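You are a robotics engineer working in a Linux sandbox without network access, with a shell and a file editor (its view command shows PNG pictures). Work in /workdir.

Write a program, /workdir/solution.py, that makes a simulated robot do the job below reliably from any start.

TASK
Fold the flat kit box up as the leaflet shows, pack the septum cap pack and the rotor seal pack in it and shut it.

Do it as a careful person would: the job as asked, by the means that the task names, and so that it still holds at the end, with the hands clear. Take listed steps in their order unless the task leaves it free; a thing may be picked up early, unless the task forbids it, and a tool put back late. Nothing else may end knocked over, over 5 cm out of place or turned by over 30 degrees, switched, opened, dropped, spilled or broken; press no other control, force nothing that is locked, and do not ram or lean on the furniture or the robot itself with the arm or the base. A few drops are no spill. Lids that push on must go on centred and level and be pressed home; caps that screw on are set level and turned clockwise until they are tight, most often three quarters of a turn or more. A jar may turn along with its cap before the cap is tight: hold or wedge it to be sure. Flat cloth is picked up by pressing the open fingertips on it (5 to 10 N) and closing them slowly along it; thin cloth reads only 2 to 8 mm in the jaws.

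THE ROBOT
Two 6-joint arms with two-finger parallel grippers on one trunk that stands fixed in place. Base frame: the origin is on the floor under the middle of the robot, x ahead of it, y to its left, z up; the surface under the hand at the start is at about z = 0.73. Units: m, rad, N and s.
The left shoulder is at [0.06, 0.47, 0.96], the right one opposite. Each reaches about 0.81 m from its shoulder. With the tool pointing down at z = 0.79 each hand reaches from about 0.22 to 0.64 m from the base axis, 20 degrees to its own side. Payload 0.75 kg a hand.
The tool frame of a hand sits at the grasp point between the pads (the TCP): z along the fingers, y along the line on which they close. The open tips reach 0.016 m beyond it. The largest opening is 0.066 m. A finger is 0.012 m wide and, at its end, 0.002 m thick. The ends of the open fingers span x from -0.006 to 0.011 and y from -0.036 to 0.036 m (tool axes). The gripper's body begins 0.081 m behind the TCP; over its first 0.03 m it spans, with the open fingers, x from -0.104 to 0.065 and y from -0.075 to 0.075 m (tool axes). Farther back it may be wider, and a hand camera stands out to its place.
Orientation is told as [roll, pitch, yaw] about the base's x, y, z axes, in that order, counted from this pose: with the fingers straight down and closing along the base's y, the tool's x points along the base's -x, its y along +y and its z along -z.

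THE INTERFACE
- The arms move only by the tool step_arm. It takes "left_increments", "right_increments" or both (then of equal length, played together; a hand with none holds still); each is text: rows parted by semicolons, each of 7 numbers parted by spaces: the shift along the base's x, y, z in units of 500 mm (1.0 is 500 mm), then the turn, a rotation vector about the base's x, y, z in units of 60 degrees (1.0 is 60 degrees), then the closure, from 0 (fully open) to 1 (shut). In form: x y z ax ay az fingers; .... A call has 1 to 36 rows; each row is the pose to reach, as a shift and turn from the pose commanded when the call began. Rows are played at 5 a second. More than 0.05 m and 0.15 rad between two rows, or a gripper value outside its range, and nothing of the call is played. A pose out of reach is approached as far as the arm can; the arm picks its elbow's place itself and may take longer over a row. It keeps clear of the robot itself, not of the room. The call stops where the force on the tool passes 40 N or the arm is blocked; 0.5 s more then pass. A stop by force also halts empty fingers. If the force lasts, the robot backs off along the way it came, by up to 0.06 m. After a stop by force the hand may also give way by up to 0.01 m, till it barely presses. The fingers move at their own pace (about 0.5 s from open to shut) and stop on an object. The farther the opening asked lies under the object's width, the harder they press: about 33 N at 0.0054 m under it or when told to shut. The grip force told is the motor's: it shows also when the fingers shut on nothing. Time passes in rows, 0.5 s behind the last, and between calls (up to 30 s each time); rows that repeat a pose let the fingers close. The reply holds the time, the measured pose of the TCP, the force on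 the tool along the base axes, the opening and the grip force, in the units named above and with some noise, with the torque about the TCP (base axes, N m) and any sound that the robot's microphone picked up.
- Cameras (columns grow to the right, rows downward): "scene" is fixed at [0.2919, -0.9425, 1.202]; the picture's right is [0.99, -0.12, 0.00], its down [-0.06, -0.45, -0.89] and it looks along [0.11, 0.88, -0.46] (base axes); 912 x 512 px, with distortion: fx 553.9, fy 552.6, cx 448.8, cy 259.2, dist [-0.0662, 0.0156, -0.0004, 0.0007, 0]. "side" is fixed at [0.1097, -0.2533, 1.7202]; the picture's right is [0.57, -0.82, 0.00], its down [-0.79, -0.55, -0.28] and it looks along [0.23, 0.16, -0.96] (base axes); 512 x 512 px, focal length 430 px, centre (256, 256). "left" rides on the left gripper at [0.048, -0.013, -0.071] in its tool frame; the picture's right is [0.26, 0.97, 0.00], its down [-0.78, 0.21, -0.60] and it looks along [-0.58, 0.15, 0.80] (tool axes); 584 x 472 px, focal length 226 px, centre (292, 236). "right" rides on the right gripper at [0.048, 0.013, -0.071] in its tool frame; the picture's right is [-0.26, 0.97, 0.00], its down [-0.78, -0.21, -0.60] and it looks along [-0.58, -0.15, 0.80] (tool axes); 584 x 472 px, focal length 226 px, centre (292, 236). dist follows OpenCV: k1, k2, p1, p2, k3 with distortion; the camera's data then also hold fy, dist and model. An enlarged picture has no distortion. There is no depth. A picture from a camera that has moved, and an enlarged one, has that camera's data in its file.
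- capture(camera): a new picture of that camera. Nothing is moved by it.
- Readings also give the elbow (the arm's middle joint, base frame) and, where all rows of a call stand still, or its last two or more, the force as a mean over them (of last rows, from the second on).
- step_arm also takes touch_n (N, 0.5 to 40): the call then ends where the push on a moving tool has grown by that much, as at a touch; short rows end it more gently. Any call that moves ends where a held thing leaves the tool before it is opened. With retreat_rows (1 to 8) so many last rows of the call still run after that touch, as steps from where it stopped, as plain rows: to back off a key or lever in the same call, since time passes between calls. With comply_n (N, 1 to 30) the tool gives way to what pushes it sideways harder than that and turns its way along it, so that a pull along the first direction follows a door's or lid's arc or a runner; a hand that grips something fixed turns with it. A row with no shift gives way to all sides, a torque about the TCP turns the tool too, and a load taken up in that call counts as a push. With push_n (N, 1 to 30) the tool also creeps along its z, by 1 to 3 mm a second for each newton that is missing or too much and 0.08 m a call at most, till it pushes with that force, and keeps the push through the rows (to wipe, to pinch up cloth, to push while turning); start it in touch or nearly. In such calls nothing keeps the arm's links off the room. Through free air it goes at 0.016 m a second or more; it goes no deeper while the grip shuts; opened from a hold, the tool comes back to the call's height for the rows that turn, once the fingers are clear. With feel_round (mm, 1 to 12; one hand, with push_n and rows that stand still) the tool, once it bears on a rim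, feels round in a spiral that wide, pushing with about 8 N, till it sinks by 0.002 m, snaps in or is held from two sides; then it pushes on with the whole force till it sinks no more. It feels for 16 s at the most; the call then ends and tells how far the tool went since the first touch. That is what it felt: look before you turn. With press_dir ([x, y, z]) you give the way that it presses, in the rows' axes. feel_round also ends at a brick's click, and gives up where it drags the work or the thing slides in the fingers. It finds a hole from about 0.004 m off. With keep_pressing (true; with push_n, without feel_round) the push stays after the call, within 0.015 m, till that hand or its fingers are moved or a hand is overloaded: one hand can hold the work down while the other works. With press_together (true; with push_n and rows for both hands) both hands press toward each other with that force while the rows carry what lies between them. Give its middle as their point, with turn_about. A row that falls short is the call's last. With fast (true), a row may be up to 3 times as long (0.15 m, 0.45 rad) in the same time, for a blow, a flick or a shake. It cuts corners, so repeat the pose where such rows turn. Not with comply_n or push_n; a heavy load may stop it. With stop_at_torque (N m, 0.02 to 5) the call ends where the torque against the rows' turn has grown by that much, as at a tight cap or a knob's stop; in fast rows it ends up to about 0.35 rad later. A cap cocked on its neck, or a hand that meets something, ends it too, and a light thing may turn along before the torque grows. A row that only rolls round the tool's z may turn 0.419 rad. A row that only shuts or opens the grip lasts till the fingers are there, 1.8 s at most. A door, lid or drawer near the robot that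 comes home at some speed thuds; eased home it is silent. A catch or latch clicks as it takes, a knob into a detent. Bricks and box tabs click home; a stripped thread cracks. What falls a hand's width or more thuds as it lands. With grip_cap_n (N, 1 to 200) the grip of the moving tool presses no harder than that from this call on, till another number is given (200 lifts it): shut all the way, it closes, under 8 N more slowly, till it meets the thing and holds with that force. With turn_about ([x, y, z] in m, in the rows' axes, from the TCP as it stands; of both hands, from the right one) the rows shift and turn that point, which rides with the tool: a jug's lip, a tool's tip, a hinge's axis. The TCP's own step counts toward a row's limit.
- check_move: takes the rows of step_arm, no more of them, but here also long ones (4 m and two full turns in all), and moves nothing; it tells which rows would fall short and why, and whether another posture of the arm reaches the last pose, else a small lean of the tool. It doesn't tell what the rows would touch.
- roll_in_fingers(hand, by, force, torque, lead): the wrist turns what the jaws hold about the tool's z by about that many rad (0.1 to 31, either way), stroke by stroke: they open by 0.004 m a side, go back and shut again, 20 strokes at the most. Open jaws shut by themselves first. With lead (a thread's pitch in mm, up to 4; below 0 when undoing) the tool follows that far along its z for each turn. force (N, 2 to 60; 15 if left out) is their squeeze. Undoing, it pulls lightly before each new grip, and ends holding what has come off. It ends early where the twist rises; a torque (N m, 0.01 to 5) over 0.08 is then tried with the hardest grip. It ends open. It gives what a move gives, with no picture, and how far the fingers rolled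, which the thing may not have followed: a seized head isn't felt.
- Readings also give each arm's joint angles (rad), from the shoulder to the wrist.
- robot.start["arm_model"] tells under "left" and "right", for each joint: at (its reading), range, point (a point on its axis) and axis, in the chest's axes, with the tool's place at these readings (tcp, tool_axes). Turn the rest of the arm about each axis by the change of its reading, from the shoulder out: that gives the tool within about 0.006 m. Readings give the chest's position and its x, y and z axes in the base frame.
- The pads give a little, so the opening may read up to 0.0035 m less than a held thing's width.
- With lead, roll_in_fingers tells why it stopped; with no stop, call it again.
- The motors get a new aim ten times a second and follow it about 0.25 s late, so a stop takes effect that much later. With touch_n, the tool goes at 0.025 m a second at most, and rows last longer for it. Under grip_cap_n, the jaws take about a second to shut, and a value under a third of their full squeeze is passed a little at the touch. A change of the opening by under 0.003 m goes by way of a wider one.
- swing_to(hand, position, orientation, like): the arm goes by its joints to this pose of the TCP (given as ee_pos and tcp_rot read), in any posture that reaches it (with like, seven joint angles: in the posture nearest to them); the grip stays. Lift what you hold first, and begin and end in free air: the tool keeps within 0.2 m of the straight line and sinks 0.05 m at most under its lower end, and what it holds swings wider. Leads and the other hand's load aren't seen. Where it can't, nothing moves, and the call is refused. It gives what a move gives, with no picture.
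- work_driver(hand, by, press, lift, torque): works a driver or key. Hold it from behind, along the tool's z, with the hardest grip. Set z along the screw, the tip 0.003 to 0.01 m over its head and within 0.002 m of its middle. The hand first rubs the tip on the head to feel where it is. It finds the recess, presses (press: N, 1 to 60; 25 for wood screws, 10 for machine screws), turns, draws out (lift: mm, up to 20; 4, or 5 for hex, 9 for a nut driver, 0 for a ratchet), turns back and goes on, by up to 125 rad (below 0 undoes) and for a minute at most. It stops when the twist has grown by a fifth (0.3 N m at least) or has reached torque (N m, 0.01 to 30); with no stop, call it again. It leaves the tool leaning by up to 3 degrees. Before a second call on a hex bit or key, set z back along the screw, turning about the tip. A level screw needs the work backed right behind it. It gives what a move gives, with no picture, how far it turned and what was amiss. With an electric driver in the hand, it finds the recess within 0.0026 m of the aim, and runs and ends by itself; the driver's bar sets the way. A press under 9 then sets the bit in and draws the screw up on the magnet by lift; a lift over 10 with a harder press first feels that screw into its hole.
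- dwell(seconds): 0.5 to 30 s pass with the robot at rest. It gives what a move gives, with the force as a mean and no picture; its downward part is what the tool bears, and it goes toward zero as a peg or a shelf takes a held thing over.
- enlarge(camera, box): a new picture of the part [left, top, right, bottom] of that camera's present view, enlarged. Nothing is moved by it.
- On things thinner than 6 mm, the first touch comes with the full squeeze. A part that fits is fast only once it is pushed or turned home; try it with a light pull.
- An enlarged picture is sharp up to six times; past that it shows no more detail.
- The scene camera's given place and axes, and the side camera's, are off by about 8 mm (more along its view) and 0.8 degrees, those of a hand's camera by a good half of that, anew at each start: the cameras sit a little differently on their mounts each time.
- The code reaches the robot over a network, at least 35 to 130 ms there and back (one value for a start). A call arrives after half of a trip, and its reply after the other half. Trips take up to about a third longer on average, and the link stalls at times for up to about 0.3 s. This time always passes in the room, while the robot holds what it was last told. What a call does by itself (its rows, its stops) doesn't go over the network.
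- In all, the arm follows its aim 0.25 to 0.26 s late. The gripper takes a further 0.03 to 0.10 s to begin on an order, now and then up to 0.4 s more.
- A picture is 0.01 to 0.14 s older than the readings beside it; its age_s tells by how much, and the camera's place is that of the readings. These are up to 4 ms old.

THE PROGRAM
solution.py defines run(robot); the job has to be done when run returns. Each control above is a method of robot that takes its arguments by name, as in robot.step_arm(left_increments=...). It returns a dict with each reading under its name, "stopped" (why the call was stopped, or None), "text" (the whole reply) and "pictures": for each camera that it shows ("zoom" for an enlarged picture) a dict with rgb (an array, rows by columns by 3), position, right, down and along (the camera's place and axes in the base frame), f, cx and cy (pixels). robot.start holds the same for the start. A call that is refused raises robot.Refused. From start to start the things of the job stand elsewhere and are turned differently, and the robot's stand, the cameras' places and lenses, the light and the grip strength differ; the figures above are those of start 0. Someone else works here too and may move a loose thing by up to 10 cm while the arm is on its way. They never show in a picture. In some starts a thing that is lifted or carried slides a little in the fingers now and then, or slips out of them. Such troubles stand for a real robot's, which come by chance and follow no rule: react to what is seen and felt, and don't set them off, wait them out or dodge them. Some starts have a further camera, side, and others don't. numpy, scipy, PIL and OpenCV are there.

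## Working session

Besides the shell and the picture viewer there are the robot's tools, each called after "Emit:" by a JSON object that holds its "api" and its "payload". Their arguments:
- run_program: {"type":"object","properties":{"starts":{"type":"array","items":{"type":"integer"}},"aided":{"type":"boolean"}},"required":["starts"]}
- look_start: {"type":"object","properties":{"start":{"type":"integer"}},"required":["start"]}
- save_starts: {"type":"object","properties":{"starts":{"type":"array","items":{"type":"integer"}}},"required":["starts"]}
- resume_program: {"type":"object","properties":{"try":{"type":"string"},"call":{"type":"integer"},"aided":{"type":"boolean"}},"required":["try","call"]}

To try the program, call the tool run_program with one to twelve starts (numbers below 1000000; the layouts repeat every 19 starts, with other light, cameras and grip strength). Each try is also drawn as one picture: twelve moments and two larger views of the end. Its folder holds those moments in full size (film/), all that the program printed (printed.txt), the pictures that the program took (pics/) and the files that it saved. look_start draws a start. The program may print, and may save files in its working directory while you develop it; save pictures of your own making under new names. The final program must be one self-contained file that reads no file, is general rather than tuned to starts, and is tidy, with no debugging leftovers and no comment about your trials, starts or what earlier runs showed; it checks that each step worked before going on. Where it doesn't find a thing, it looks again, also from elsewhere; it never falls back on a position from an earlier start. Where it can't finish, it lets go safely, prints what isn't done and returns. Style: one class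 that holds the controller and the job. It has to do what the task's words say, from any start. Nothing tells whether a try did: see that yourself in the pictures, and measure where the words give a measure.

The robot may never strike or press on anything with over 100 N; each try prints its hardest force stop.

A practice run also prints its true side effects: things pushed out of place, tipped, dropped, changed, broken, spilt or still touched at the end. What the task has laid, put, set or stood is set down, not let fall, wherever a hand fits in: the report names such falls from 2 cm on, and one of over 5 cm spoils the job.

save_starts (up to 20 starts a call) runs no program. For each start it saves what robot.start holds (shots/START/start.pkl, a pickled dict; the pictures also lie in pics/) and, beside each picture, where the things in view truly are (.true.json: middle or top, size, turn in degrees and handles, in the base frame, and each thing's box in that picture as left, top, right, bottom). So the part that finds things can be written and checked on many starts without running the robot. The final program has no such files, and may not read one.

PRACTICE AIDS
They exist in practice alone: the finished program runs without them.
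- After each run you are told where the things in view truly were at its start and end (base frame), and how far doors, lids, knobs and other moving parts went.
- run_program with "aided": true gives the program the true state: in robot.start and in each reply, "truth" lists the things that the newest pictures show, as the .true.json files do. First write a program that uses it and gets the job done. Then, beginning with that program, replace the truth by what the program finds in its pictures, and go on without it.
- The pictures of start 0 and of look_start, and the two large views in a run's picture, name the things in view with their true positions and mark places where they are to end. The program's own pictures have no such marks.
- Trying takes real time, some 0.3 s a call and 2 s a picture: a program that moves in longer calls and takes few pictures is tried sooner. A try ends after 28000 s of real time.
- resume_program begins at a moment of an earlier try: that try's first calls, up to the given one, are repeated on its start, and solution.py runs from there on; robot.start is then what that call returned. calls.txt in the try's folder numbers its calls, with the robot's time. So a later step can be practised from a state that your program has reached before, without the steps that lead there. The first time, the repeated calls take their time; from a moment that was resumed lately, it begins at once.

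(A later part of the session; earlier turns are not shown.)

```bash
cd /workdir && cat src/steps.py
```

```text
    # ------------------------------------------------------------------ moving things about

    def bring_box(self, goal, slack=10):
        """Moves the box to where the hands reach what comes next, unless it is there."""
        goal, walled = np.array(goal, float), self.fold["far side"] > 58
        shift, turn = np.hypot(*(goal - self.box)[:2]), abs(goal[2] - self.box[2])
        if max(shift, 3 * turn) < (slack if walled else 18):
            return
        if walled:
            self.lead_box(goal)
        else:
            self.slide_box(goal)
        self.box = goal
        self.look()

    def lead_box(self, goal):
        """Takes the box by its far side wall and moves it to the goal."""
        def at(frame, z, gap=0, out=0, lean=0):
            return self.pad("right", 81.5 + out, -15, z, gap=gap, lean=lean, frame=frame)

        at = self.leaning("right", at, [(frame, z) for frame in (self.box, goal) for z in (26, 90)],
                          (15, 22, 29, 36, 5))
        out = 40 * cos(self.fold["far side"])
        self.stand_aside("left")
        self.travel("right", at(self.box, 26, 44, out))
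        self.move("right", at(self.box, 26, 44, out), dict(at(self.box, 26), rows=3))
        if self.width("right") > 0.3 and self.move("right", at(self.box, 29),
                                                   dict(at(goal, 29), speed=70), dict(rows=1)):
            self.insist("right", 1.5)
            self.move("right", dict(p=self.aim["right"]["p"] - 3 * UP))
        self.move("right", dict(gap=30, rows=2), dict(p=self.aim["right"]["p"] + 60 * UP))

    def slide_box(self, goal):
        """Draws the flat blank to the goal with both hands pressed on it."""
        starts = {}
        for hand, y, leans in (("left", 140, (25, 32, 40, 46)), ("right", -170, (25, 15, 32, 5))):
            options = (
                [self.pad(hand, x, y * part, z, gap=20, lean=lean, frame=frame)
                 for frame in (self.box, goal) for z in (CARD, 90)]
                for part in (1, 0.7, 0.4) for x in (0, 30, -30, 55, -55) for lean in leans)
            starts[hand] = self.reachable(hand, options)[0]
        for hand, way in starts.items():
            self.travel(hand, dict(way, p=way["p"] + 3 * UP))
            ahead = (carried(way, self.box, goal)["p"] - way["p"]) @ (way["p"] - SHOULDER[hand]) > 0
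            self.move(hand, dict(way, speed=30), dict(force=-(7 if ahead else 10) * UP))
        frames = between([self.box * [1, 1, 6], goal * [1, 1, 6]], 12)[1:]
        self.drag({hand: [carried(self.aim[hand], self.box, frame / [1, 1, 6]) for frame in frames]
                   for hand in HANDS})

    def drag(self, paths):
        """Plays ways under pressure, pulls on until friction gives way, and lifts off."""
        self.play({hand: ways + [dict(rows=2)] for hand, ways in paths.items()})
        ends = {hand: self.aim[hand]["p"] for hand in paths}
        for _ in range(6):
            short = {hand: (ends[hand] - self.tip(hand)[0]) * [1, 1, 0] for hand in paths}
            pulls = {hand: [dict(p=self.aim[hand]["p"] + d * (1 + 4 / np.linalg.norm(d)), speed=60)]
                     for hand, d in short.items() if np.linalg.norm(d) > 5 and self.load(hand) < 24}
            if not pulls:
                break
            self.play(pulls)
        eased = {hand: self.aim[hand]["p"] + self.miss(hand) * [1, 1, 0] for hand in paths}
        self.play({hand: [dict(p=p, rows=2), dict(force=np.zeros(6)), dict(p=p + 70 * UP)]
                   for hand, p in eased.items()})

    def grasps(self, name):
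        """Ways in which the left hand can take a pack across its width, leaning ones first."""
        for lean in (15, 22, 5):
            for half_turn in (0, 180):
                R = yawed(self.packs[name][2] + half_turn) @ about_y(-np.radians(lean)) @ TOOL_DOWN
                way = dict(p=np.r_[self.packs[name][:2], 6], R=R, gap=OPEN)
                if all(self.reaches("left", dict(way, p=way["p"] + z * UP)) for z in (0, 70)):
                    yield way

    def draw_nearer(self, name):
        """Draws a pack toward the left shoulder with the fingertips pressed on its top."""
        x, y, _ = self.packs[name]
        away = np.array([x, y]) - SHOULDER["left"][:2]
        frame = np.array([x, y, np.degrees(np.arctan2(away[1], away[0])) + 90])
        at = self.leaning("left", partial(self.pad, "left", gap=20, frame=frame),
                          [(0, 0, 20), (0, 0, 70)], (15, 25, 33, 40, 47))
        top, distance = PACKS[name][2], np.linalg.norm(away) - 545
        self.travel("left", at(0, 0, top + 3), 70)
        self.move("left", at(0, 0, top, speed=30), at(0, 0, top, push=7))
        self.drag({"left": [at(0, max(distance, 30), top, push=7, speed=60)]})

    def carry(self, name, goals, floor, clearance):
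        """Picks a pack up and sets it down at the first of the goals that the hand reaches."""
        frame, width = self.packs[name], PACKS[name][1]
        lift = clearance * UP
        for goal, take in ((goal, take) for goal in goals for take in self.grasps(name)):
            put = carried(dict(take, p=take["p"] + floor * UP), frame, goal)
            if all(self.reaches("left", dict(put, p=put["p"] + up)) for up in (0, lift)):
                break
        else:
            return self.draw_nearer(name)
        self.travel("left", take, 70)
        self.move("left", dict(take, speed=40), dict(gap=0, rows=3), grip_cap_n=15)
        if abs(self.width("left") - width) > 6:
            self.move("left", dict(gap=OPEN, rows=2), dict(p=take["p"] + 60 * UP), grip_cap_n=200)
            return
        over = dict(put, p=put["p"] + (clearance - floor) * UP, gap=0)
        if self.move("left", *self.route("left", over, over["p"][2])):
            self.trim("left")
            self.move("left", dict(rows=1), dict(p=put["p"] + 8 * UP, speed=60),
                      dict(p=put["p"] - UP, speed=25), dict(rows=1))
        self.move("left", dict(gap=width + 9, rows=3),
                  dict(p=np.r_[self.aim["left"]["p"][:2], 80], speed=100), grip_cap_n=200)

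    def out_of_the_way(self, name, frame, margin=0):
        length, width, _ = np.array(PACKS[name]) / 2 + margin
        corners = placed(frame, [(x, y, 0) for x in (length, -length) for y in (width, -width)])
        fingers = placed(frame, [(0, 50, 0), (0, -50, 0)])
        return (all(y > np.interp(x, (375, 385, 430, 440, 500, 510), (200, 162, 162, 130, 130, 70))
                    for x, y, _ in corners) and all(x > 485 or y > 125 for x, y, _ in fingers))

    def put_aside(self, name):
        """Parks a pack beyond the box, or first the other one if that takes up all the room."""
        for name, other in permutations(sorted(PACKS, key=name.__ne__)):
            spots = [np.array([x, y, yaw], float) for x in (470, 480, 490, 575, 585, 595)
                     for y in range(110, 190, 10) for yaw in (0, -35, 90, 180, 145, -90)]
            spots = [spot for spot in spots if self.out_of_the_way(name, spot, 4)
                     and np.hypot(*(spot - self.packs[other])[:2]) > 98]
            spots.sort(key=lambda spot: np.hypot(*(spot[:2] - SHOULDER["left"][:2])))
            if spots:
                return self.carry(name, spots, 0, 32)

    # ------------------------------------------------------------------ folding

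    def across(self, hand, panel, u, z, gap, roll, **options):
        """A pad pose u beyond the panel's hinge, with the jaws closing across that hinge."""
        _, hinge, outward, _ = PANELS[panel]
        azimuth = np.degrees(np.arctan2(outward[1], outward[0]))
        return self.pad(hand, *(np.array(hinge) + np.array(outward) * u), z, azimuth, gap,
                        roll=roll, **options)

    def crease(self, hand, panel, attempt):
        """Gives a flat panel its first bend. The inner finger presses on the card behind the
        hinge, the outer one squeezes the panel's edge, and the hand rolls over the inner one."""
        width, press = WIDTH[panel], 15 if panel == "inner wall" else 17
        gap = min(OPEN, width + 22)
        inner = width + 4 - gap
        at = self.leaning(hand, partial(self.across, hand, panel, finger=-1),
                          [(inner, CARD, gap, -4), (inner, CARD, gap - 12, 38)], range(0, 35, 5))
        skim = self.skim.get(panel, -3.2)           # the outer finger just touches the table
        self.travel(hand, at(inner, CARD + 1, gap, skim))
        self.move(hand, at(inner, CARD, gap, skim, speed=30),
                  at(inner, CARD, gap, skim, push=press))
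        self.move(hand, at(inner, CARD, gap - 4, skim, order=0, push=press), dict(rows=3),
                  grip_cap_n=11.5)
        behind = self.width(hand) - width
        if behind > -2:
            out = at(1, 0, 0, 0)["p"] - at(0, 0, 0, 0)["p"]
            inner = (self.tip(hand)[0] - at(0, 0, 0, 0)["p"]) @ out - self.width(hand) / 2 - 1
            ways = []
            for angle in (2, 5, 9, 13, 18, 23, 28, 34, 40, *[40 if panel == "inner wall" else 46] * 2):
                u, z = free_edge(width, angle) + [behind, -CARD]
                roll = np.degrees(np.arctan2(z, u))
                ways.append(at(inner, CARD + 1.5 * sin(roll), np.hypot(u, z), roll, order=0,
                               push=press))
            self.move(hand, *ways)
        self.skim[panel] = skim + (0.6 if behind < 3 else -0.4 if behind > 11 else 0)
        p = self.aim[hand]["p"]
        self.move(hand, dict(p=p + 3 * UP, gap=self.width(hand), force=np.zeros(6), rows=3),
                  dict(p=p + 8 * UP, gap=OPEN), dict(p=p + 30 * UP), grip_cap_n=200)

    def turn_over(self, hand, panel, start, top, roll=-5, leans=(14, 8, 20, 26, 0), last=0):
        """The outer finger carries a creased panel's edge up, then pushes its face over."""
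        width = WIDTH[panel]
        radius = width - 11
        u, z = free_edge(width, start)
        bite = min(z, 14)                           # how far the fingertip is below the edge
        angles = np.linspace(90, top, 2 + int(top - 90) // 9)
        arc = [(*free_edge(radius, a), np.interp(a, (80, 135), (OPEN, 32))) for a in angles]
        at = self.leaning(hand, partial(self.across, hand, panel, roll=roll, finger=1),
                          [(u + 5, 0, OPEN), (u + 5, 70, OPEN)] + arc, leans)
        self.travel(hand, at(u + 5, z - bite + 3, OPEN))
        bias, table = self.bias[hand], 0
        if bite < 14:
            self.move(hand, at(u + 5, 0, OPEN, push=3, speed=20), dict(rows=1))
            table = self.miss(hand)[2] + 0.5
        ways = [at(u + 4, z - bite + table, OPEN),
                at(u - 1, z - bite + table, OPEN, pull=-4, rows=4)]
        for angle in range(int(start) + 4, 58, 4):
            u, z = free_edge(width, angle)
            ways.append(at(u - 1, z - bite + table, OPEN, push=-1,
                           pull=-np.interp(angle, (20, 55), (4, 2))))
        for key, angle in zip(arc, angles):
            spring = 0.75 * angle / radius + np.interp(angle, (130, 150), (0, last))
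            ways.append(at(*key, pull=-spring * sin(angle), push=-spring * cos(angle), speed=60))
        self.move(hand, *ways, dict(rows=1))
        self.insist(hand)
        self.bias[hand] = bias
        clear = np.interp(top, (92, 135), (width, 22))
        self.move(hand, *[at(*key, speed=100) for key in arc[-2::-1]],
                  at(clear, radius, OPEN, speed=100), at(clear, 70, OPEN))

    def fold_side(self, panel, attempt):
        self.focus = -20
        self.bring_box((355, -70, 0) if panel == "far side" else (402, -70, -5))
        if self.fold[panel] < 5:
            self.stand_aside("left")
            return self.crease("right", panel, attempt)
        self.hold("left", -18 * PANELS[panel][2][0], 55)
        top, last = (165, 5) if panel == "far side" else (163, 1)
        self.turn_over("right", panel, self.fold[panel], top, last=last)

    def fold_ear(self, panel, attempt):
        """Folds an ear so far over that it springs back to square."""
        sx, sy = np.sign(PANELS[panel][1])
        hand, other = HANDS if sy > 0 else HANDS[::-1]
        self.focus = sy * 60
        self.bring_box((340, -28, 0))
        self.hold(other, 0, -100 * sy)
        if self.fold[panel] > 55:
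            self.flatten_ear(hand, sx, sy, self.fold[panel])
        elif self.twist_ear(hand, sx, sy, self.fold[panel], self.fold[PANELS[panel][0]]):
            self.flatten_ear(hand, sx, sy, 62)

    def twist_ear(self, hand, sx, sy, ear, side):
        """Pinches an ear from above and twists it in about its hinge."""
        def at(angle, gap=0, out=0):
            heading = self.box[2] + sy * 90 + sx * sy * angle + (180 if sx > 0 else 0)
            spot = (sx * (81.5 + out - 32 * sin(angle)), sy * (68.2 + 32 * cos(angle)), 30)
            return dict(p=placed(self.box, spot), R=yawed(heading) @ TOOL_DOWN, gap=gap)

        start, out = max(ear, 0), 38 * cos(side)
        astride = at(start, 50, out + 20 * sin(start - ear))
        self.travel(hand, astride)
        self.move(hand, astride, dict(at(start, 0, out), rows=2), dict(at(start), rows=2))
        gripped = self.width(hand) > 0.3
        if gripped:
            self.move(hand, *[at(*key) for key in between([[start], [128], [75]], 7)])
        self.move(hand, dict(gap=30, rows=2), dict(p=self.aim[hand]["p"] + 35 * UP, speed=100))
        return gripped

    def flatten_ear(self, hand, sx, sy, ear):
        """One finger sweeps the ear round against the side wall, which the other one backs."""
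        def at(angle, z=31, lean=0):
            x, y = 80 - 40 * sin(angle), 78.2 + 40 * cos(angle)
            gap = np.interp(angle, (115, 135, 170), (97, 86, 83)) - x
            return self.pad(hand, sx * x, sy * y, z, 0, gap, -sx, -4, lean)

        angles = [ear - 25, *[a for a in range(60, 151, 10) if a > ear - 20], 158, 165, 171]
        at = self.leaning(hand, at, [(angle,) for angle in angles], (0, 8, 16))
        self.travel(hand, at(angles[0]), 62)
        self.move(hand, *map(at, angles), dict(rows=4))
        self.move(hand, *map(at, (150, 130, 110, 90, 75)), at(75, 65))

    def fold_front(self, attempt):
        self.focus = 110
        self.bring_box((340, -28, 0))
        front, top, inner = (self.fold[name] for name in ("front wall", "wall top", "inner wall"))
        heading = front + top + inner
        self.hold("right", 0, -48, gap=0)
        if heading < 5:
            self.crease("left", "inner wall", attempt)
        elif heading < 22:
            self.turn_over("left", "inner wall", heading, 92, leans=(0, 10, 20))
        elif front < 33 and heading < 125:
            self.raise_front(front, top, heading)
        else:
            self.lock_front(front, top, heading)

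    def on_inner_wall(self, front, top, heading, radius, out=CARD / 2):
        """y and z of a point on the inner wall, out from its middle toward its outer face."""
        legs = ((48.2, front), (6.5, front + top), (radius, heading), (out, heading - 90))
        return [71.6, CARD / 2] + sum(np.array([cos(a), sin(a)]) * size for size, a in legs)

    def raise_front(self, front, top, heading):
        """Pinches the inner wall and draws the front wall up by it."""
        def at(front, heading, gap=0, out=0):
            y, z = self.on_inner_wall(front, 5, heading, 26, 0)
            return self.pad("left", -50, y + out, z, -90, gap, roll=90 - heading)

        start, raised = (front, max(heading, 60)), (92, 104)
        self.travel("left", at(*start, 50, 12), 110)
        self.move("left", at(*start, 50, 12), at(*start, 44, 4), dict(at(*start), rows=3))
        if self.width("left") > 0.3:
            self.move("left", *[at(*key) for key in between([start, raised], 6)], dict(rows=4))
            self.move("left", *[at(*key) for key in between([raised, (58, 86)], 8)])
        self.move("left", dict(gap=40, rows=2), dict(p=self.aim["left"]["p"] + 40 * UP))

    def flat(self, x, y, z, roll=66, **more):
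        """The way that lays the back of the left hand's shut fingers over the front wall."""
        return self.pad("left", x, y, z, -90, roll=roll, **more)

    def lock_front(self, front, top, heading):
        """The back of a left finger stands the front wall up. The right hand comes down astride
        it and shuts the inner wall over the ears, and the left one presses the tabs home."""
        def astride(heading, radius, roll, room, **more):
            y, z = self.on_inner_wall(90, 40, heading, radius)
            gap = (73.1 + room - y) * cos(roll) - max(49.7 - z, 0) * sin(roll)
            return self.pad("right", -50, y - 2, z, -90, gap, 1, roll, **more)

        def press(push, squeeze):
            self.play({"left": [ridge(56, 50, push=push, pull=0.2 * push), dict(rows=2)],
                       "right": [astride(265, 37, -12, 0, order=0)]}, grip_cap_n=squeeze)

        ridge = partial(self.flat, 48)
        keys = [(*self.on_inner_wall(front, top, heading, 18, 16), 25)]
        for angle, way in np.linspace((front, heading), (84, max(heading, 165)), 7):
            keys.append((*self.on_inner_wall(angle, top, way, 18, 3),
                         np.interp(angle, (35, 80), (25, 60))))
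        self.clicks = 0
        self.travel("left", ridge(*keys[0]), 110)
        self.move("left", *[ridge(*key) for key in between(keys + [(54, 53, 62)], 6)], dict(rows=1))
        self.travel("right", astride(140, 30, 0, 14), 105)
        keys = between([(140, 30, 0, 14), (200, 28, 0, 7), (245, 36, -12, 2)], 8)
        self.move("right", *[astride(*key) for key in keys])
        self.move("right", astride(265, 37, -12, 0, order=0, rows=3), dict(rows=2), grip_cap_n=30)
        for push, squeeze in 2 * ((2, 30), (6, 30), (10, 30), (14, 30), (14, 3), (19, 3), (23, 3)):
            if self.clicks < 2:
                press(push, squeeze)
        if self.clicks:
            press(23, 3)
        self.play({"left": [ridge(56, 56, 62, rows=2), ridge(85, 64, 62, speed=60)],
                   "right": [astride(230, 35, -12, 10, rows=2)]}, grip_cap_n=200)
        self.move("right", dict(p=self.aim["right"]["p"] + 45 * UP))

    def fold_on_lid(self, panel, attempt):
        """Lays a wing or the flap right over onto the lid, so that it springs back to upright."""
        self.focus = -200
        self.bring_box((388 if panel == "near wing" else 362, 42, 0))
        if self.fold[panel] < 5:
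            self.stand_aside("left")
            return self.crease("right", panel, attempt)
        self.hold("left", -25 * PANELS[panel][2][0], -141, (34, 37, 40))
        self.turn_over("right", panel, self.fold[panel],
                       *((self.variant.get('flap', 120) + 4 * attempt, -18, (0, 10)) if panel == "flap" else (172,)))

    def on_lid(self, back, lid, distance):
        """y and z of the point on the lid's outer face at this distance from its hinge."""
        legs = ((47.8, back), (distance, back + lid), (CARD / 2, back + lid - 90))
        return [-71.7, CARD / 2] + sum(np.array([-cos(a), sin(a)]) * size for size, a in legs)

    def behind_lid(self, back, lid, distance, clear=0):
        """The way that lays the right fingertips on the lid's outer face, or clear of it."""
        way = self.pad("right", 0, 0, 0, gap=30, lean=np.interp(back + lid, (60, 120), (52, 42)))
        normal = yawed(self.box[2]) @ [0, -sin(back + lid), -cos(back + lid)]
        p = placed(self.box, [-30, *self.on_lid(back, lid, distance)])
        return dict(way, p=p + normal * (clear + 6 * abs(normal @ way["R"][:, 0])), speed=70)

    def brace(self, lean):
        """Presses the left fingertips on the front wall so that the box can't tip forward."""
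        self.hold("left", 34, 62, (lean,), z=51, force=14, gap=30)

    def tip_lid_up(self, attempt):
        """Creases the lid's hinge by swinging the lid up on its near wing."""
        def at(angle, gap):
            y, z = self.on_lid(0, angle, 92) + 24 * np.array([sin(angle), cos(angle)])
            return self.pad("right", -76, y, z, gap=gap, lean=35 - angle)

        start, top = max(self.fold["lid"], 0), 68 + 2 * attempt
        self.travel("right", at(start, 36))
        self.move("right", at(start, 36), dict(gap=0, rows=3))
        self.move("right", *[at(angle, 0) for angle in np.linspace(start, top, 14)], dict(rows=1))
        self.move("right", *[at(angle, 0) for angle in np.linspace(top, 30, 7)],
                  dict(gap=36, rows=2), dict(p=at(30, 0)["p"] + 60 * UP))

    def sweep_lid(self, ending):
        """Comes in behind the lid and pushes close to its hinge, so that the back wall stands
        before the wings come down on the ears."""
        back, lid = self.fold["back wall"], self.fold["lid"]
        lift, start = max(0, 68 - back - lid), np.interp(back + lid, (42, 66), (100, 18))
        lifted, bent = (back + 0.15 * lift, lid + 0.85 * lift), max(lid + 10, 40)
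        keys = between([(back, lid, start), (*lifted, start), (*lifted, 16),
                        (max(back + 8, 35), bent, 20), (93, bent, 38)] + ending, 6)
        near = self.behind_lid(*keys[0], clear=14)
        far = dict(near, p=near["p"] - 45 * yawed(self.box[2])[:, 1])
        self.travel("right", far, self.on_lid(back, lid, 133)[1] + 40)
        self.move("right", near, *[self.behind_lid(*key) for key in keys], dict(rows=1))

    def raise_back(self, attempt):
        self.focus = -200
        self.bring_box((384, 42, 0), 25)
        self.brace(42)
        if self.fold["back wall"] + self.fold["lid"] < 17:
            return self.tip_lid_up(attempt)
        self.sweep_lid([])
        self.move("right", *[self.behind_lid(*key, 38) for key in between([(90, 40), (42, 30)], 7)])
        self.move("right", dict(p=self.aim["right"]["p"] - 90 * yawed(self.box[2])[:, 1]))

    def pack(self, name):
        self.focus = 0
        x, y, _ = placed(self.box, [PACK_PLACE[name], 0, 0])
        self.carry(name, [np.array([x, y, self.box[2] + yaw]) for yaw in (-90, 90)], CARD, 62)

    def shut(self, attempt):
        """The right hand lowers the lid, the left one tucks the flap in and presses it home.
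        The flap's spring against the inner wall is what keeps the lid shut."""
        def tuck(lid, flap, radius, clear=0):
            heading = 90 + lid + flap
            y, z = (self.on_lid(90, lid, 133) + radius * np.array([-cos(heading), sin(heading)])
                    + (CARD / 2 + clear) * np.array([-sin(heading), -cos(heading)]))
            return self.pad("left", 20, y + 4, z - 4, gap=30, lean=45, speed=60)

        self.focus, flap = 0, self.fold["flap"]
        self.brace(42)
        self.sweep_lid([(90, 50, 70), (88, 54, 70)])
        self.holding.pop("left")
        self.move("left", dict(force=np.zeros(6)), tuck(80, 50, 40, 12), tuck(66, flap - 5, 48, 30))
        self.move("right", dict(self.behind_lid(88, 67, 70), speed=30))
        keys = between([(flap, 24, 15), (flap, 24, 0), (112, 24, 0)], 8)
        self.move("left", *[tuck(66, *key) for key in keys])
        keys = between([(66, 112, 24), (74, 106, 22), (82, 99, 9)], 4)
        self.play({"left": [tuck(*key) for key in keys],
                   "right": [self.behind_lid(88, key[0] + 2, 70) for key in keys]})
        self.move("left", tuck(82, 90, 5, 25), self.flat(0, 85, 80), self.flat(0, 50, 76))
        self.move("left", self.flat(0, 50, 51, speed=30), self.flat(0, 50, 51, push=8), dict(rows=2))
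        self.move("right", self.behind_lid(88, 86, 40, clear=70))
        self.move("left", dict(force=np.zeros(6), rows=2), self.flat(0, 60, 75, speed=40))

    # ------------------------------------------------------------------ the job

    def packed(self, name):
        x, y, yaw = self.packs[name]
        x, y, _ = yawed(-self.box[2]) @ [x - self.box[0], y - self.box[1], 0]
        return abs(x - PACK_PLACE[name]) < 14 and abs(y) < 20

    def steps(self):
        """What has to be done, in order: its name, its check and one try at it."""
        fold = self.fold
        for name in PACKS:
            yield (f"move the {name} out of the way",
                   lambda: self.out_of_the_way(name, self.packs[name]),
                   lambda attempt: self.put_aside(name))
        for panel in ("far side", "near side"):
            yield f"fold the {panel} up", lambda: fold[panel] > 87, partial(self.fold_side, panel)
        for panel in ("far back ear", "near back ear", "far front ear", "near front ear"):
            yield f"fold the {panel} in", lambda: fold[panel] > 84, partial(self.fold_ear, panel)
        yield ("roll the front wall over and lock it",
               lambda: fold["front wall"] > 82 and fold["wall top"] + fold["inner wall"] > 168,
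               self.fold_front)
        for panel, least in (("far wing", 86), ("flap", 52), ("near wing", 86)):
            yield (f"fold the {panel} up", lambda: fold[panel] > least,
                   partial(self.fold_on_lid, panel))
        yield "raise the back wall", lambda: fold["back wall"] > 24, self.raise_back
        for name in PACKS:
            yield f"pack the {name}", lambda: self.packed(name), lambda attempt: self.pack(name)
        yield "shut the lid", lambda: fold["back wall"] + fold["lid"] > 174, self.shut

    def recover(self):
        """Opens the jaws, lifts both hands and has the robot put them at known poses."""
        for hand in HANDS:
            self.settle(hand, self.width(hand))
            self.bias[hand] = np.zeros(6)
            self.holding.pop(hand, None)
            gap = min(OPEN, self.width(hand) + 15)
            for rise in (0, 0.08, 0.08):
                self.reading = self.robot.step_arm(grip_cap_n=200, **{
                    f"{hand}_increments": ";".join(f"0 0 {rise * part} 0 0 0 {1 - gap / OPEN}"
                                                   for part in (0.5, 1, 1))})
            self.swing(hand, dict(p=np.array([330, SIDE[hand] * 300, 200.0]), R=TOOL_DOWN, gap=gap))

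    def swing(self, hand, way):
        p, R = forward(hand, self.solve(hand, way))
        self.reading = self.robot.swing_to(
            hand=hand, position=list((p - R @ TIP + TABLE) / 1000),
            orientation=list(Rotation.from_matrix(R @ TOOL_DOWN).as_euler("xyz")))
        self.sent[hand], self.aim[hand] = (p - R @ TIP, R), dict(way, force=np.zeros(6))

    def work_at(self, done, action, tries=8):
        for attempt in range(tries):
            if done():
                break
            try:
                action(attempt)
            except RuntimeError:
                self.recover()
            self.look()
        return done()
```

```bash
cd /workdir && cat dev/aid.py; cat solution.py
```

```text
# development harness: the job class with truth in place of vision, plus logs and recorded pictures
import numpy as np,pickle,cv2,traceback,os,sys
sys.path.insert(0,'/workdir/dev')
np.set_printoptions(precision=1,suppress=True,linewidth=200)
SRC=os.environ.get('SRC') or ('src' if os.path.isdir('src') else '/workdir/src')
def load(parts=('head','arms','steps')):
    g={}; exec(compile('\n'.join(open(f'{SRC}/{p}.py').read() for p in parts),'core','exec'),g); return g
globals().update({k:v for k,v in load().items() if k[:2]!='__'})
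import box as OB, lib as OL
TN={n:n.replace('far','left').replace('near','right').replace('wing','lid wing').replace('flap','lid flap') for n in PANELS if n!='floor'}
OLD={n:k for n,t in TN.items() for k,v in OB.TRUE.items() if v==t}
PIV=dict(front=(0,71.6),top=(0,119.8),inner=(0,126.3),back=(0,-71.7),lid=(0,-119.5),side=(81.5,0),bear=(106.2,-68.2),fear=(106.2,68.2),wing=(76.8,-186.4),flap=(0,-252.4))
SHORT={n:''.join(w[0] for w in n.split()) for n in PANELS}; SHORT.update({'flap':'flap','lid':'lid','front wall':'front','back wall':'back','wall top':'top','inner wall':'in'})
def truth_pose(N):
    A={OLD[n]:N[t]['now'] for n,t in TN.items() if t in N}; F=OB.frames(A); a=[]; b=[]
    for k,v in OB.TRUE.items():
        ch=[]; p=OB.PAN[k][0]
        while p!='base': ch.append(p); p=OB.PAN[p][0]
        if v in N and all(c in A for c in ch):
            p=PIV[k.strip('+-')]; a.append(complex(*(F[k]@[p[0]*(-1 if k[-1]=='-' else 1),p[1],1.5,1])[:2])); b.append(complex(*N[v]['pivot'][:2])*1000)
    t=N['flat kit box']; a=np.array(a+[0]); b=np.array(b+[complex(*t['centre'][:2])*1000])
    r=np.sum((b-b.mean())*np.conj(a-a.mean()))+1e4*np.exp(1j*np.radians(t['yaw']-180)); r/=abs(r); o=b.mean()-r*a.mean()
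    return np.array([o.real,o.imag,np.degrees(np.angle(r))])
class Spy:
    def __init__(s,rb,job): s._rb=rb; s._job=job; s.start=rb.start; s.Refused=rb.Refused
    def __getattr__(s,k):
        f=getattr(s._rb,k)
        def g(**kw): r=f(**kw); s._job.heard(k,kw,r); return r
        return g
class Aided(KitBoxJob):
    local=False; record=True; variant={}
    def __init__(s,robot,logf=None):
        s.T={}; s.n=0; s.shown={}; s.logf=logf or open('log.txt','a'); s.tracef=open('trace.txt','w'); s.looks=[]; s.raw=robot; s.tag=''; s.t=0; s.fresh={}
        s.local=type(robot).__name__=='Sim' and not robot.cams; s.note(robot.start)
        super().__init__(Spy(robot,s))
    def log(s,*a): print(*a,file=s.logf,flush=True); print('#',*a,file=s.tracef,flush=True)
    def note(s,r):
        for t in r.get('truth') or []: s.T[t['name'].replace('flat kit box ','')]=s.fresh[t['name'].replace('flat kit box ','')]=t
    def angles(s): return {n:s.T[t]['now'] for n,t in TN.items() if t in s.T}
    def changed(s,key):
        P=s.shown.setdefault(key,{}); C={k:v for k,v in s.angles().items() if abs(v-P.get(k,0))>1.5}; P.update(C); return ' '.join(f'{SHORT[k]}={v:.0f}' for k,v in C.items())
    def heard(s,k,kw,r):
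        s.n+=1; s.note(r); s.t=r.get('time_s',s.t)
        tx=' | '.join(l for l in r.get('text','').split('\n') if l and not l.startswith(('time_s','left_','right_','chest','left joints','right joints','stops so far')))
        if tx and k not in('capture','enlarge') and 'limit at' not in tx: s.log('   TEXT',s.n,tx[:130])
    def play(s,paths,**o):
        who=[f.name for f in traceback.extract_stack() if f.filename=='core' and f.name not in('move','play','work_at','<lambda>')][-2:]
        try: return super().play(paths,**o)
        finally:
            R=yawed(s.box[2]); t=s.T.get('flat kit box'); L=f"{s.n} {'/'.join(who)}"
            for h in paths: L+=f" {h[0]} at{(R.T@(s.aim[h]['p']-[*s.box[:2],0])).round().astype(int)} e{(R.T@s.miss(h)).round().astype(int)} dR{np.degrees(R.T@rotation_vector(s.tip(h)[1]@s.aim[h]['R'].T)).round(1)} F{np.linalg.norm(s.reading[h+'_contact_force']):.0f} w{s.width(h):.1f}/{s.aim[h]['gap']:.1f} g{s.grip(h):.0f}"
            if t: L+=f" box{(R.T@(np.array(t['centre'])*1000-[*s.box[:2],732])).round().astype(int)}"+(f" tilt{t['tilt']}" if t['tilt'] else '')
            A=s.angles(); X=' '.join(f'{SHORT[k]}={A.get(k,0):.1f}' for k in('front wall','wall top','inner wall','far side','near side','far front ear','near front ear')) if 'lock_front' in who else s.changed('trace')
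            print(L.replace('[ ','[').replace('  ',' '),X,file=s.tracef,flush=True)
            if s.local and who and s.raw.want(who): s.raw.snap(f'{s.n} {who[-1]}',(placed(s.box,s.raw.centre)+TABLE)/1000,**s.raw.view)
    def zoom(s,cam,pic,P):
        u=OL.proj(pic,(P+TABLE)/1000); d=((P+TABLE)/1000-pic['position'])@pic['along']; u=u[d>.04]; H,W=pic['rgb'].shape[:2]
        a=np.clip(u.min(0),0,[W-20,H-20]); b=np.clip(u.max(0),a+20,[W,H]); return s.robot.enlarge(camera=cam,box=[*map(float,a),*map(float,b)])['pictures']['zoom']
    def keep(s,pics,tag):
        for p in pics.values(): p['rgb']=cv2.imencode('.jpg',p['rgb'],[cv2.IMWRITE_JPEG_QUALITY,96,cv2.IMWRITE_JPEG_SAMPLING_FACTOR,cv2.IMWRITE_JPEG_SAMPLING_FACTOR_444])[1]
        s.looks.append(dict(tag=tag,n=s.n,pics=pics,reading={k:v for k,v in s.reading.items() if k not in('pictures','truth')},errors=dict(s.errors),box=s.box.copy(),fold=dict(s.fold),packs=dict(s.packs),T=dict(s.fresh),holding=dict(s.holding)))
        os.makedirs('looks',exist_ok=True); pickle.dump(s.looks[-1],open(f'looks/{s.n:04d}.pkl','wb'))
    def truth(s):
        s.box=truth_pose(s.fresh if 'flat kit box' in s.fresh else s.T); s.fold.update(s.angles())
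        for n in PACKS:
            if n in s.T: s.packs[n]=np.array([*np.array(s.T[n]['centre'][:2])*1000,s.T[n]['yaw']])
    def position(s):
        ways={}
        for h in HANDS:
            if h in s.holding: continue
            y=max(s.focus,60) if h=='left' else min(s.focus,-20) if s.fold['back wall']<8 else -200
            if len(s.holding): y=max(y,90) if h=='left' else min(y,-40)
            ways[h]=s.route(h,s.hover(h,y),90)
        if ways: s.play(ways)
    def look(s):
        s.position(); pics={}; s.fresh={}
        if s.local: s.robot.capture(camera='scene')
        else:
            if 'side' in s.raw.start.get('pictures',{}): s.robot.capture(camera='side')
            if s.record:
                for h in HANDS: pics[h]=dict(s.robot.capture(camera=h)['pictures'][h])
                pics['scene']=dict(s.zoom('scene',s.raw.start['pictures']['scene'],placed(s.box,[(x,y,z) for x in(-150,170) for y in(-310,230) for z in(0,60)]+[(0,-150,190)])))
            else: s.robot.capture(camera='scene')
        s.truth(); s.log(f'{s.n} t={s.t:.0f} {s.tag}:',s.changed('look'),s.box.round())
        if pics: s.keep(pics,s.tag)
    def survey(s):
        s.truth()
        for h in HANDS: s.swing(h,dict(p=np.array([330,SIDE[h]*300,220.]),R=TOOL_DOWN,gap=s.aim[h]['gap']))
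        if not s.local: s.calibrate()
        s.tag='survey'; s.look()
    def calibrate(s):
        import ctl as OC
        pose=np.r_[s.box[:2]/1000,np.radians(s.box[2])]; SC=np.r_[[1]*6,[1000]*3,[1]*3,[1000]*3,1,1]
        for h in('right','left'):
            sg=SIDE[h]; y0=-70 if h=='right' else 110; obs=[]; th=np.zeros(17)
            for x,y,z,tl,az,ro in [(0,0,150,10,50,0),(-30,0,110,15,0,60),(40,20,90,25,60,120),(20,-50,80,25,130,70),(-40,-10,70,20,90,-20),(60,-20,70,30,80,-60),(-60,0,60,10,20,30),(30,0,60,30,20,80)]:
                w=dict(p=placed(s.box,[x,y0-sg*y,z]),R=OC.aim(tl,-sg*az,-sg*ro),gap=OPEN); d=(SHOULDER[h]-w['p'])*[1,1,0]; d*=10/np.linalg.norm(d)
                for i in range(30):
                    if s.reaches(h,w) and w['p'][0]>255: break
                    w['p']=w['p']+(d if np.hypot(*(w['p']-SHOULDER[h])[:2])>480 else [8,0,4])
                else: continue
                try: s.move(h,*s.route(h,w,55))
                except RuntimeError: s.recover(); continue
                s.fresh={}; pic=s.robot.capture(camera=h)['pictures'][h]; p,R=s.tcp(h); d=dict(h=h,q=s.joints(h),p=(p+TABLE)/1000,R=R,c=pic['position'])
                x0=OC.campred(d,th); x,A,I=OB.fitcam(OB.moved(pic,x0),pose,*((.004,.02) if len(obs)>3 else (.012,.07)))
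                d['x']=np.r_[x0[:3]+x[:3],OL.vr(OL.rv(x[3:])@OL.rv(x0[3:]))]; d['L']=np.linalg.cholesky(np.linalg.inv(np.linalg.inv(A)+np.diag([.0005**2]*3+[.002**2]*3))).T
                obs.append(d); qd=s.solve(h,s.aim[h])
                th=least_squares(lambda th:np.concatenate([d['L']@(OC.campred(d,th)-d['x']) for d in obs]+[th/OC.SIGC]),th,x_scale=OC.SIGC,loss='soft_l1',f_scale=2).x
                s.errors[h]=th*SC; s.aim[h]['p'],s.aim[h]['R']=forward(h,qd,s.errors[h]); s.keep({h:dict(pic)},'calib')
            s.move(h,*s.route(h,dict(p=np.array([330,sg*300,220.]),R=TOOL_DOWN,gap=OPEN),90)); s.log(h,len(obs),(th*1000).round().astype(int))
    def recover(s):
        sys.exc_info()[0] and s.log("   FAIL",traceback.format_exc().strip().split('\n')[-1][14:].replace('the force on the tool passed its limit at','').replace('stopped in ','')[:28],'/'.join([f.name for f in traceback.extract_tb(sys.exc_info()[2]) if f.name not in('move','play')][1:])); super().recover()
    def job(s,first='',last=None,tries=8,go_on=False):
        s.survey(); on=not first
        for name,done,act in s.steps():
            on=on or first in name
            if on:
                s.tag=name.replace('fold the ','').replace('roll the front wall over and lock it','front').replace(' out of the way','')
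                if not s.work_at(done,act,tries if 'shut' not in name else 2):
                    s.log('NOT DONE',name)
                    if not go_on: return
            if last and last in name: return
        s.log('ALL DONE')
import sys,os
sys.path.insert(0,'/workdir/dev')
from aid import *
def run(robot):
    s=Aided(robot); st=int(os.getcwd().split('start')[-1]); s.variant={1:dict(flap=110),10:dict(flap=132)}.get(st,{})
    s.job(tries=7,go_on=False); s.recover()
```

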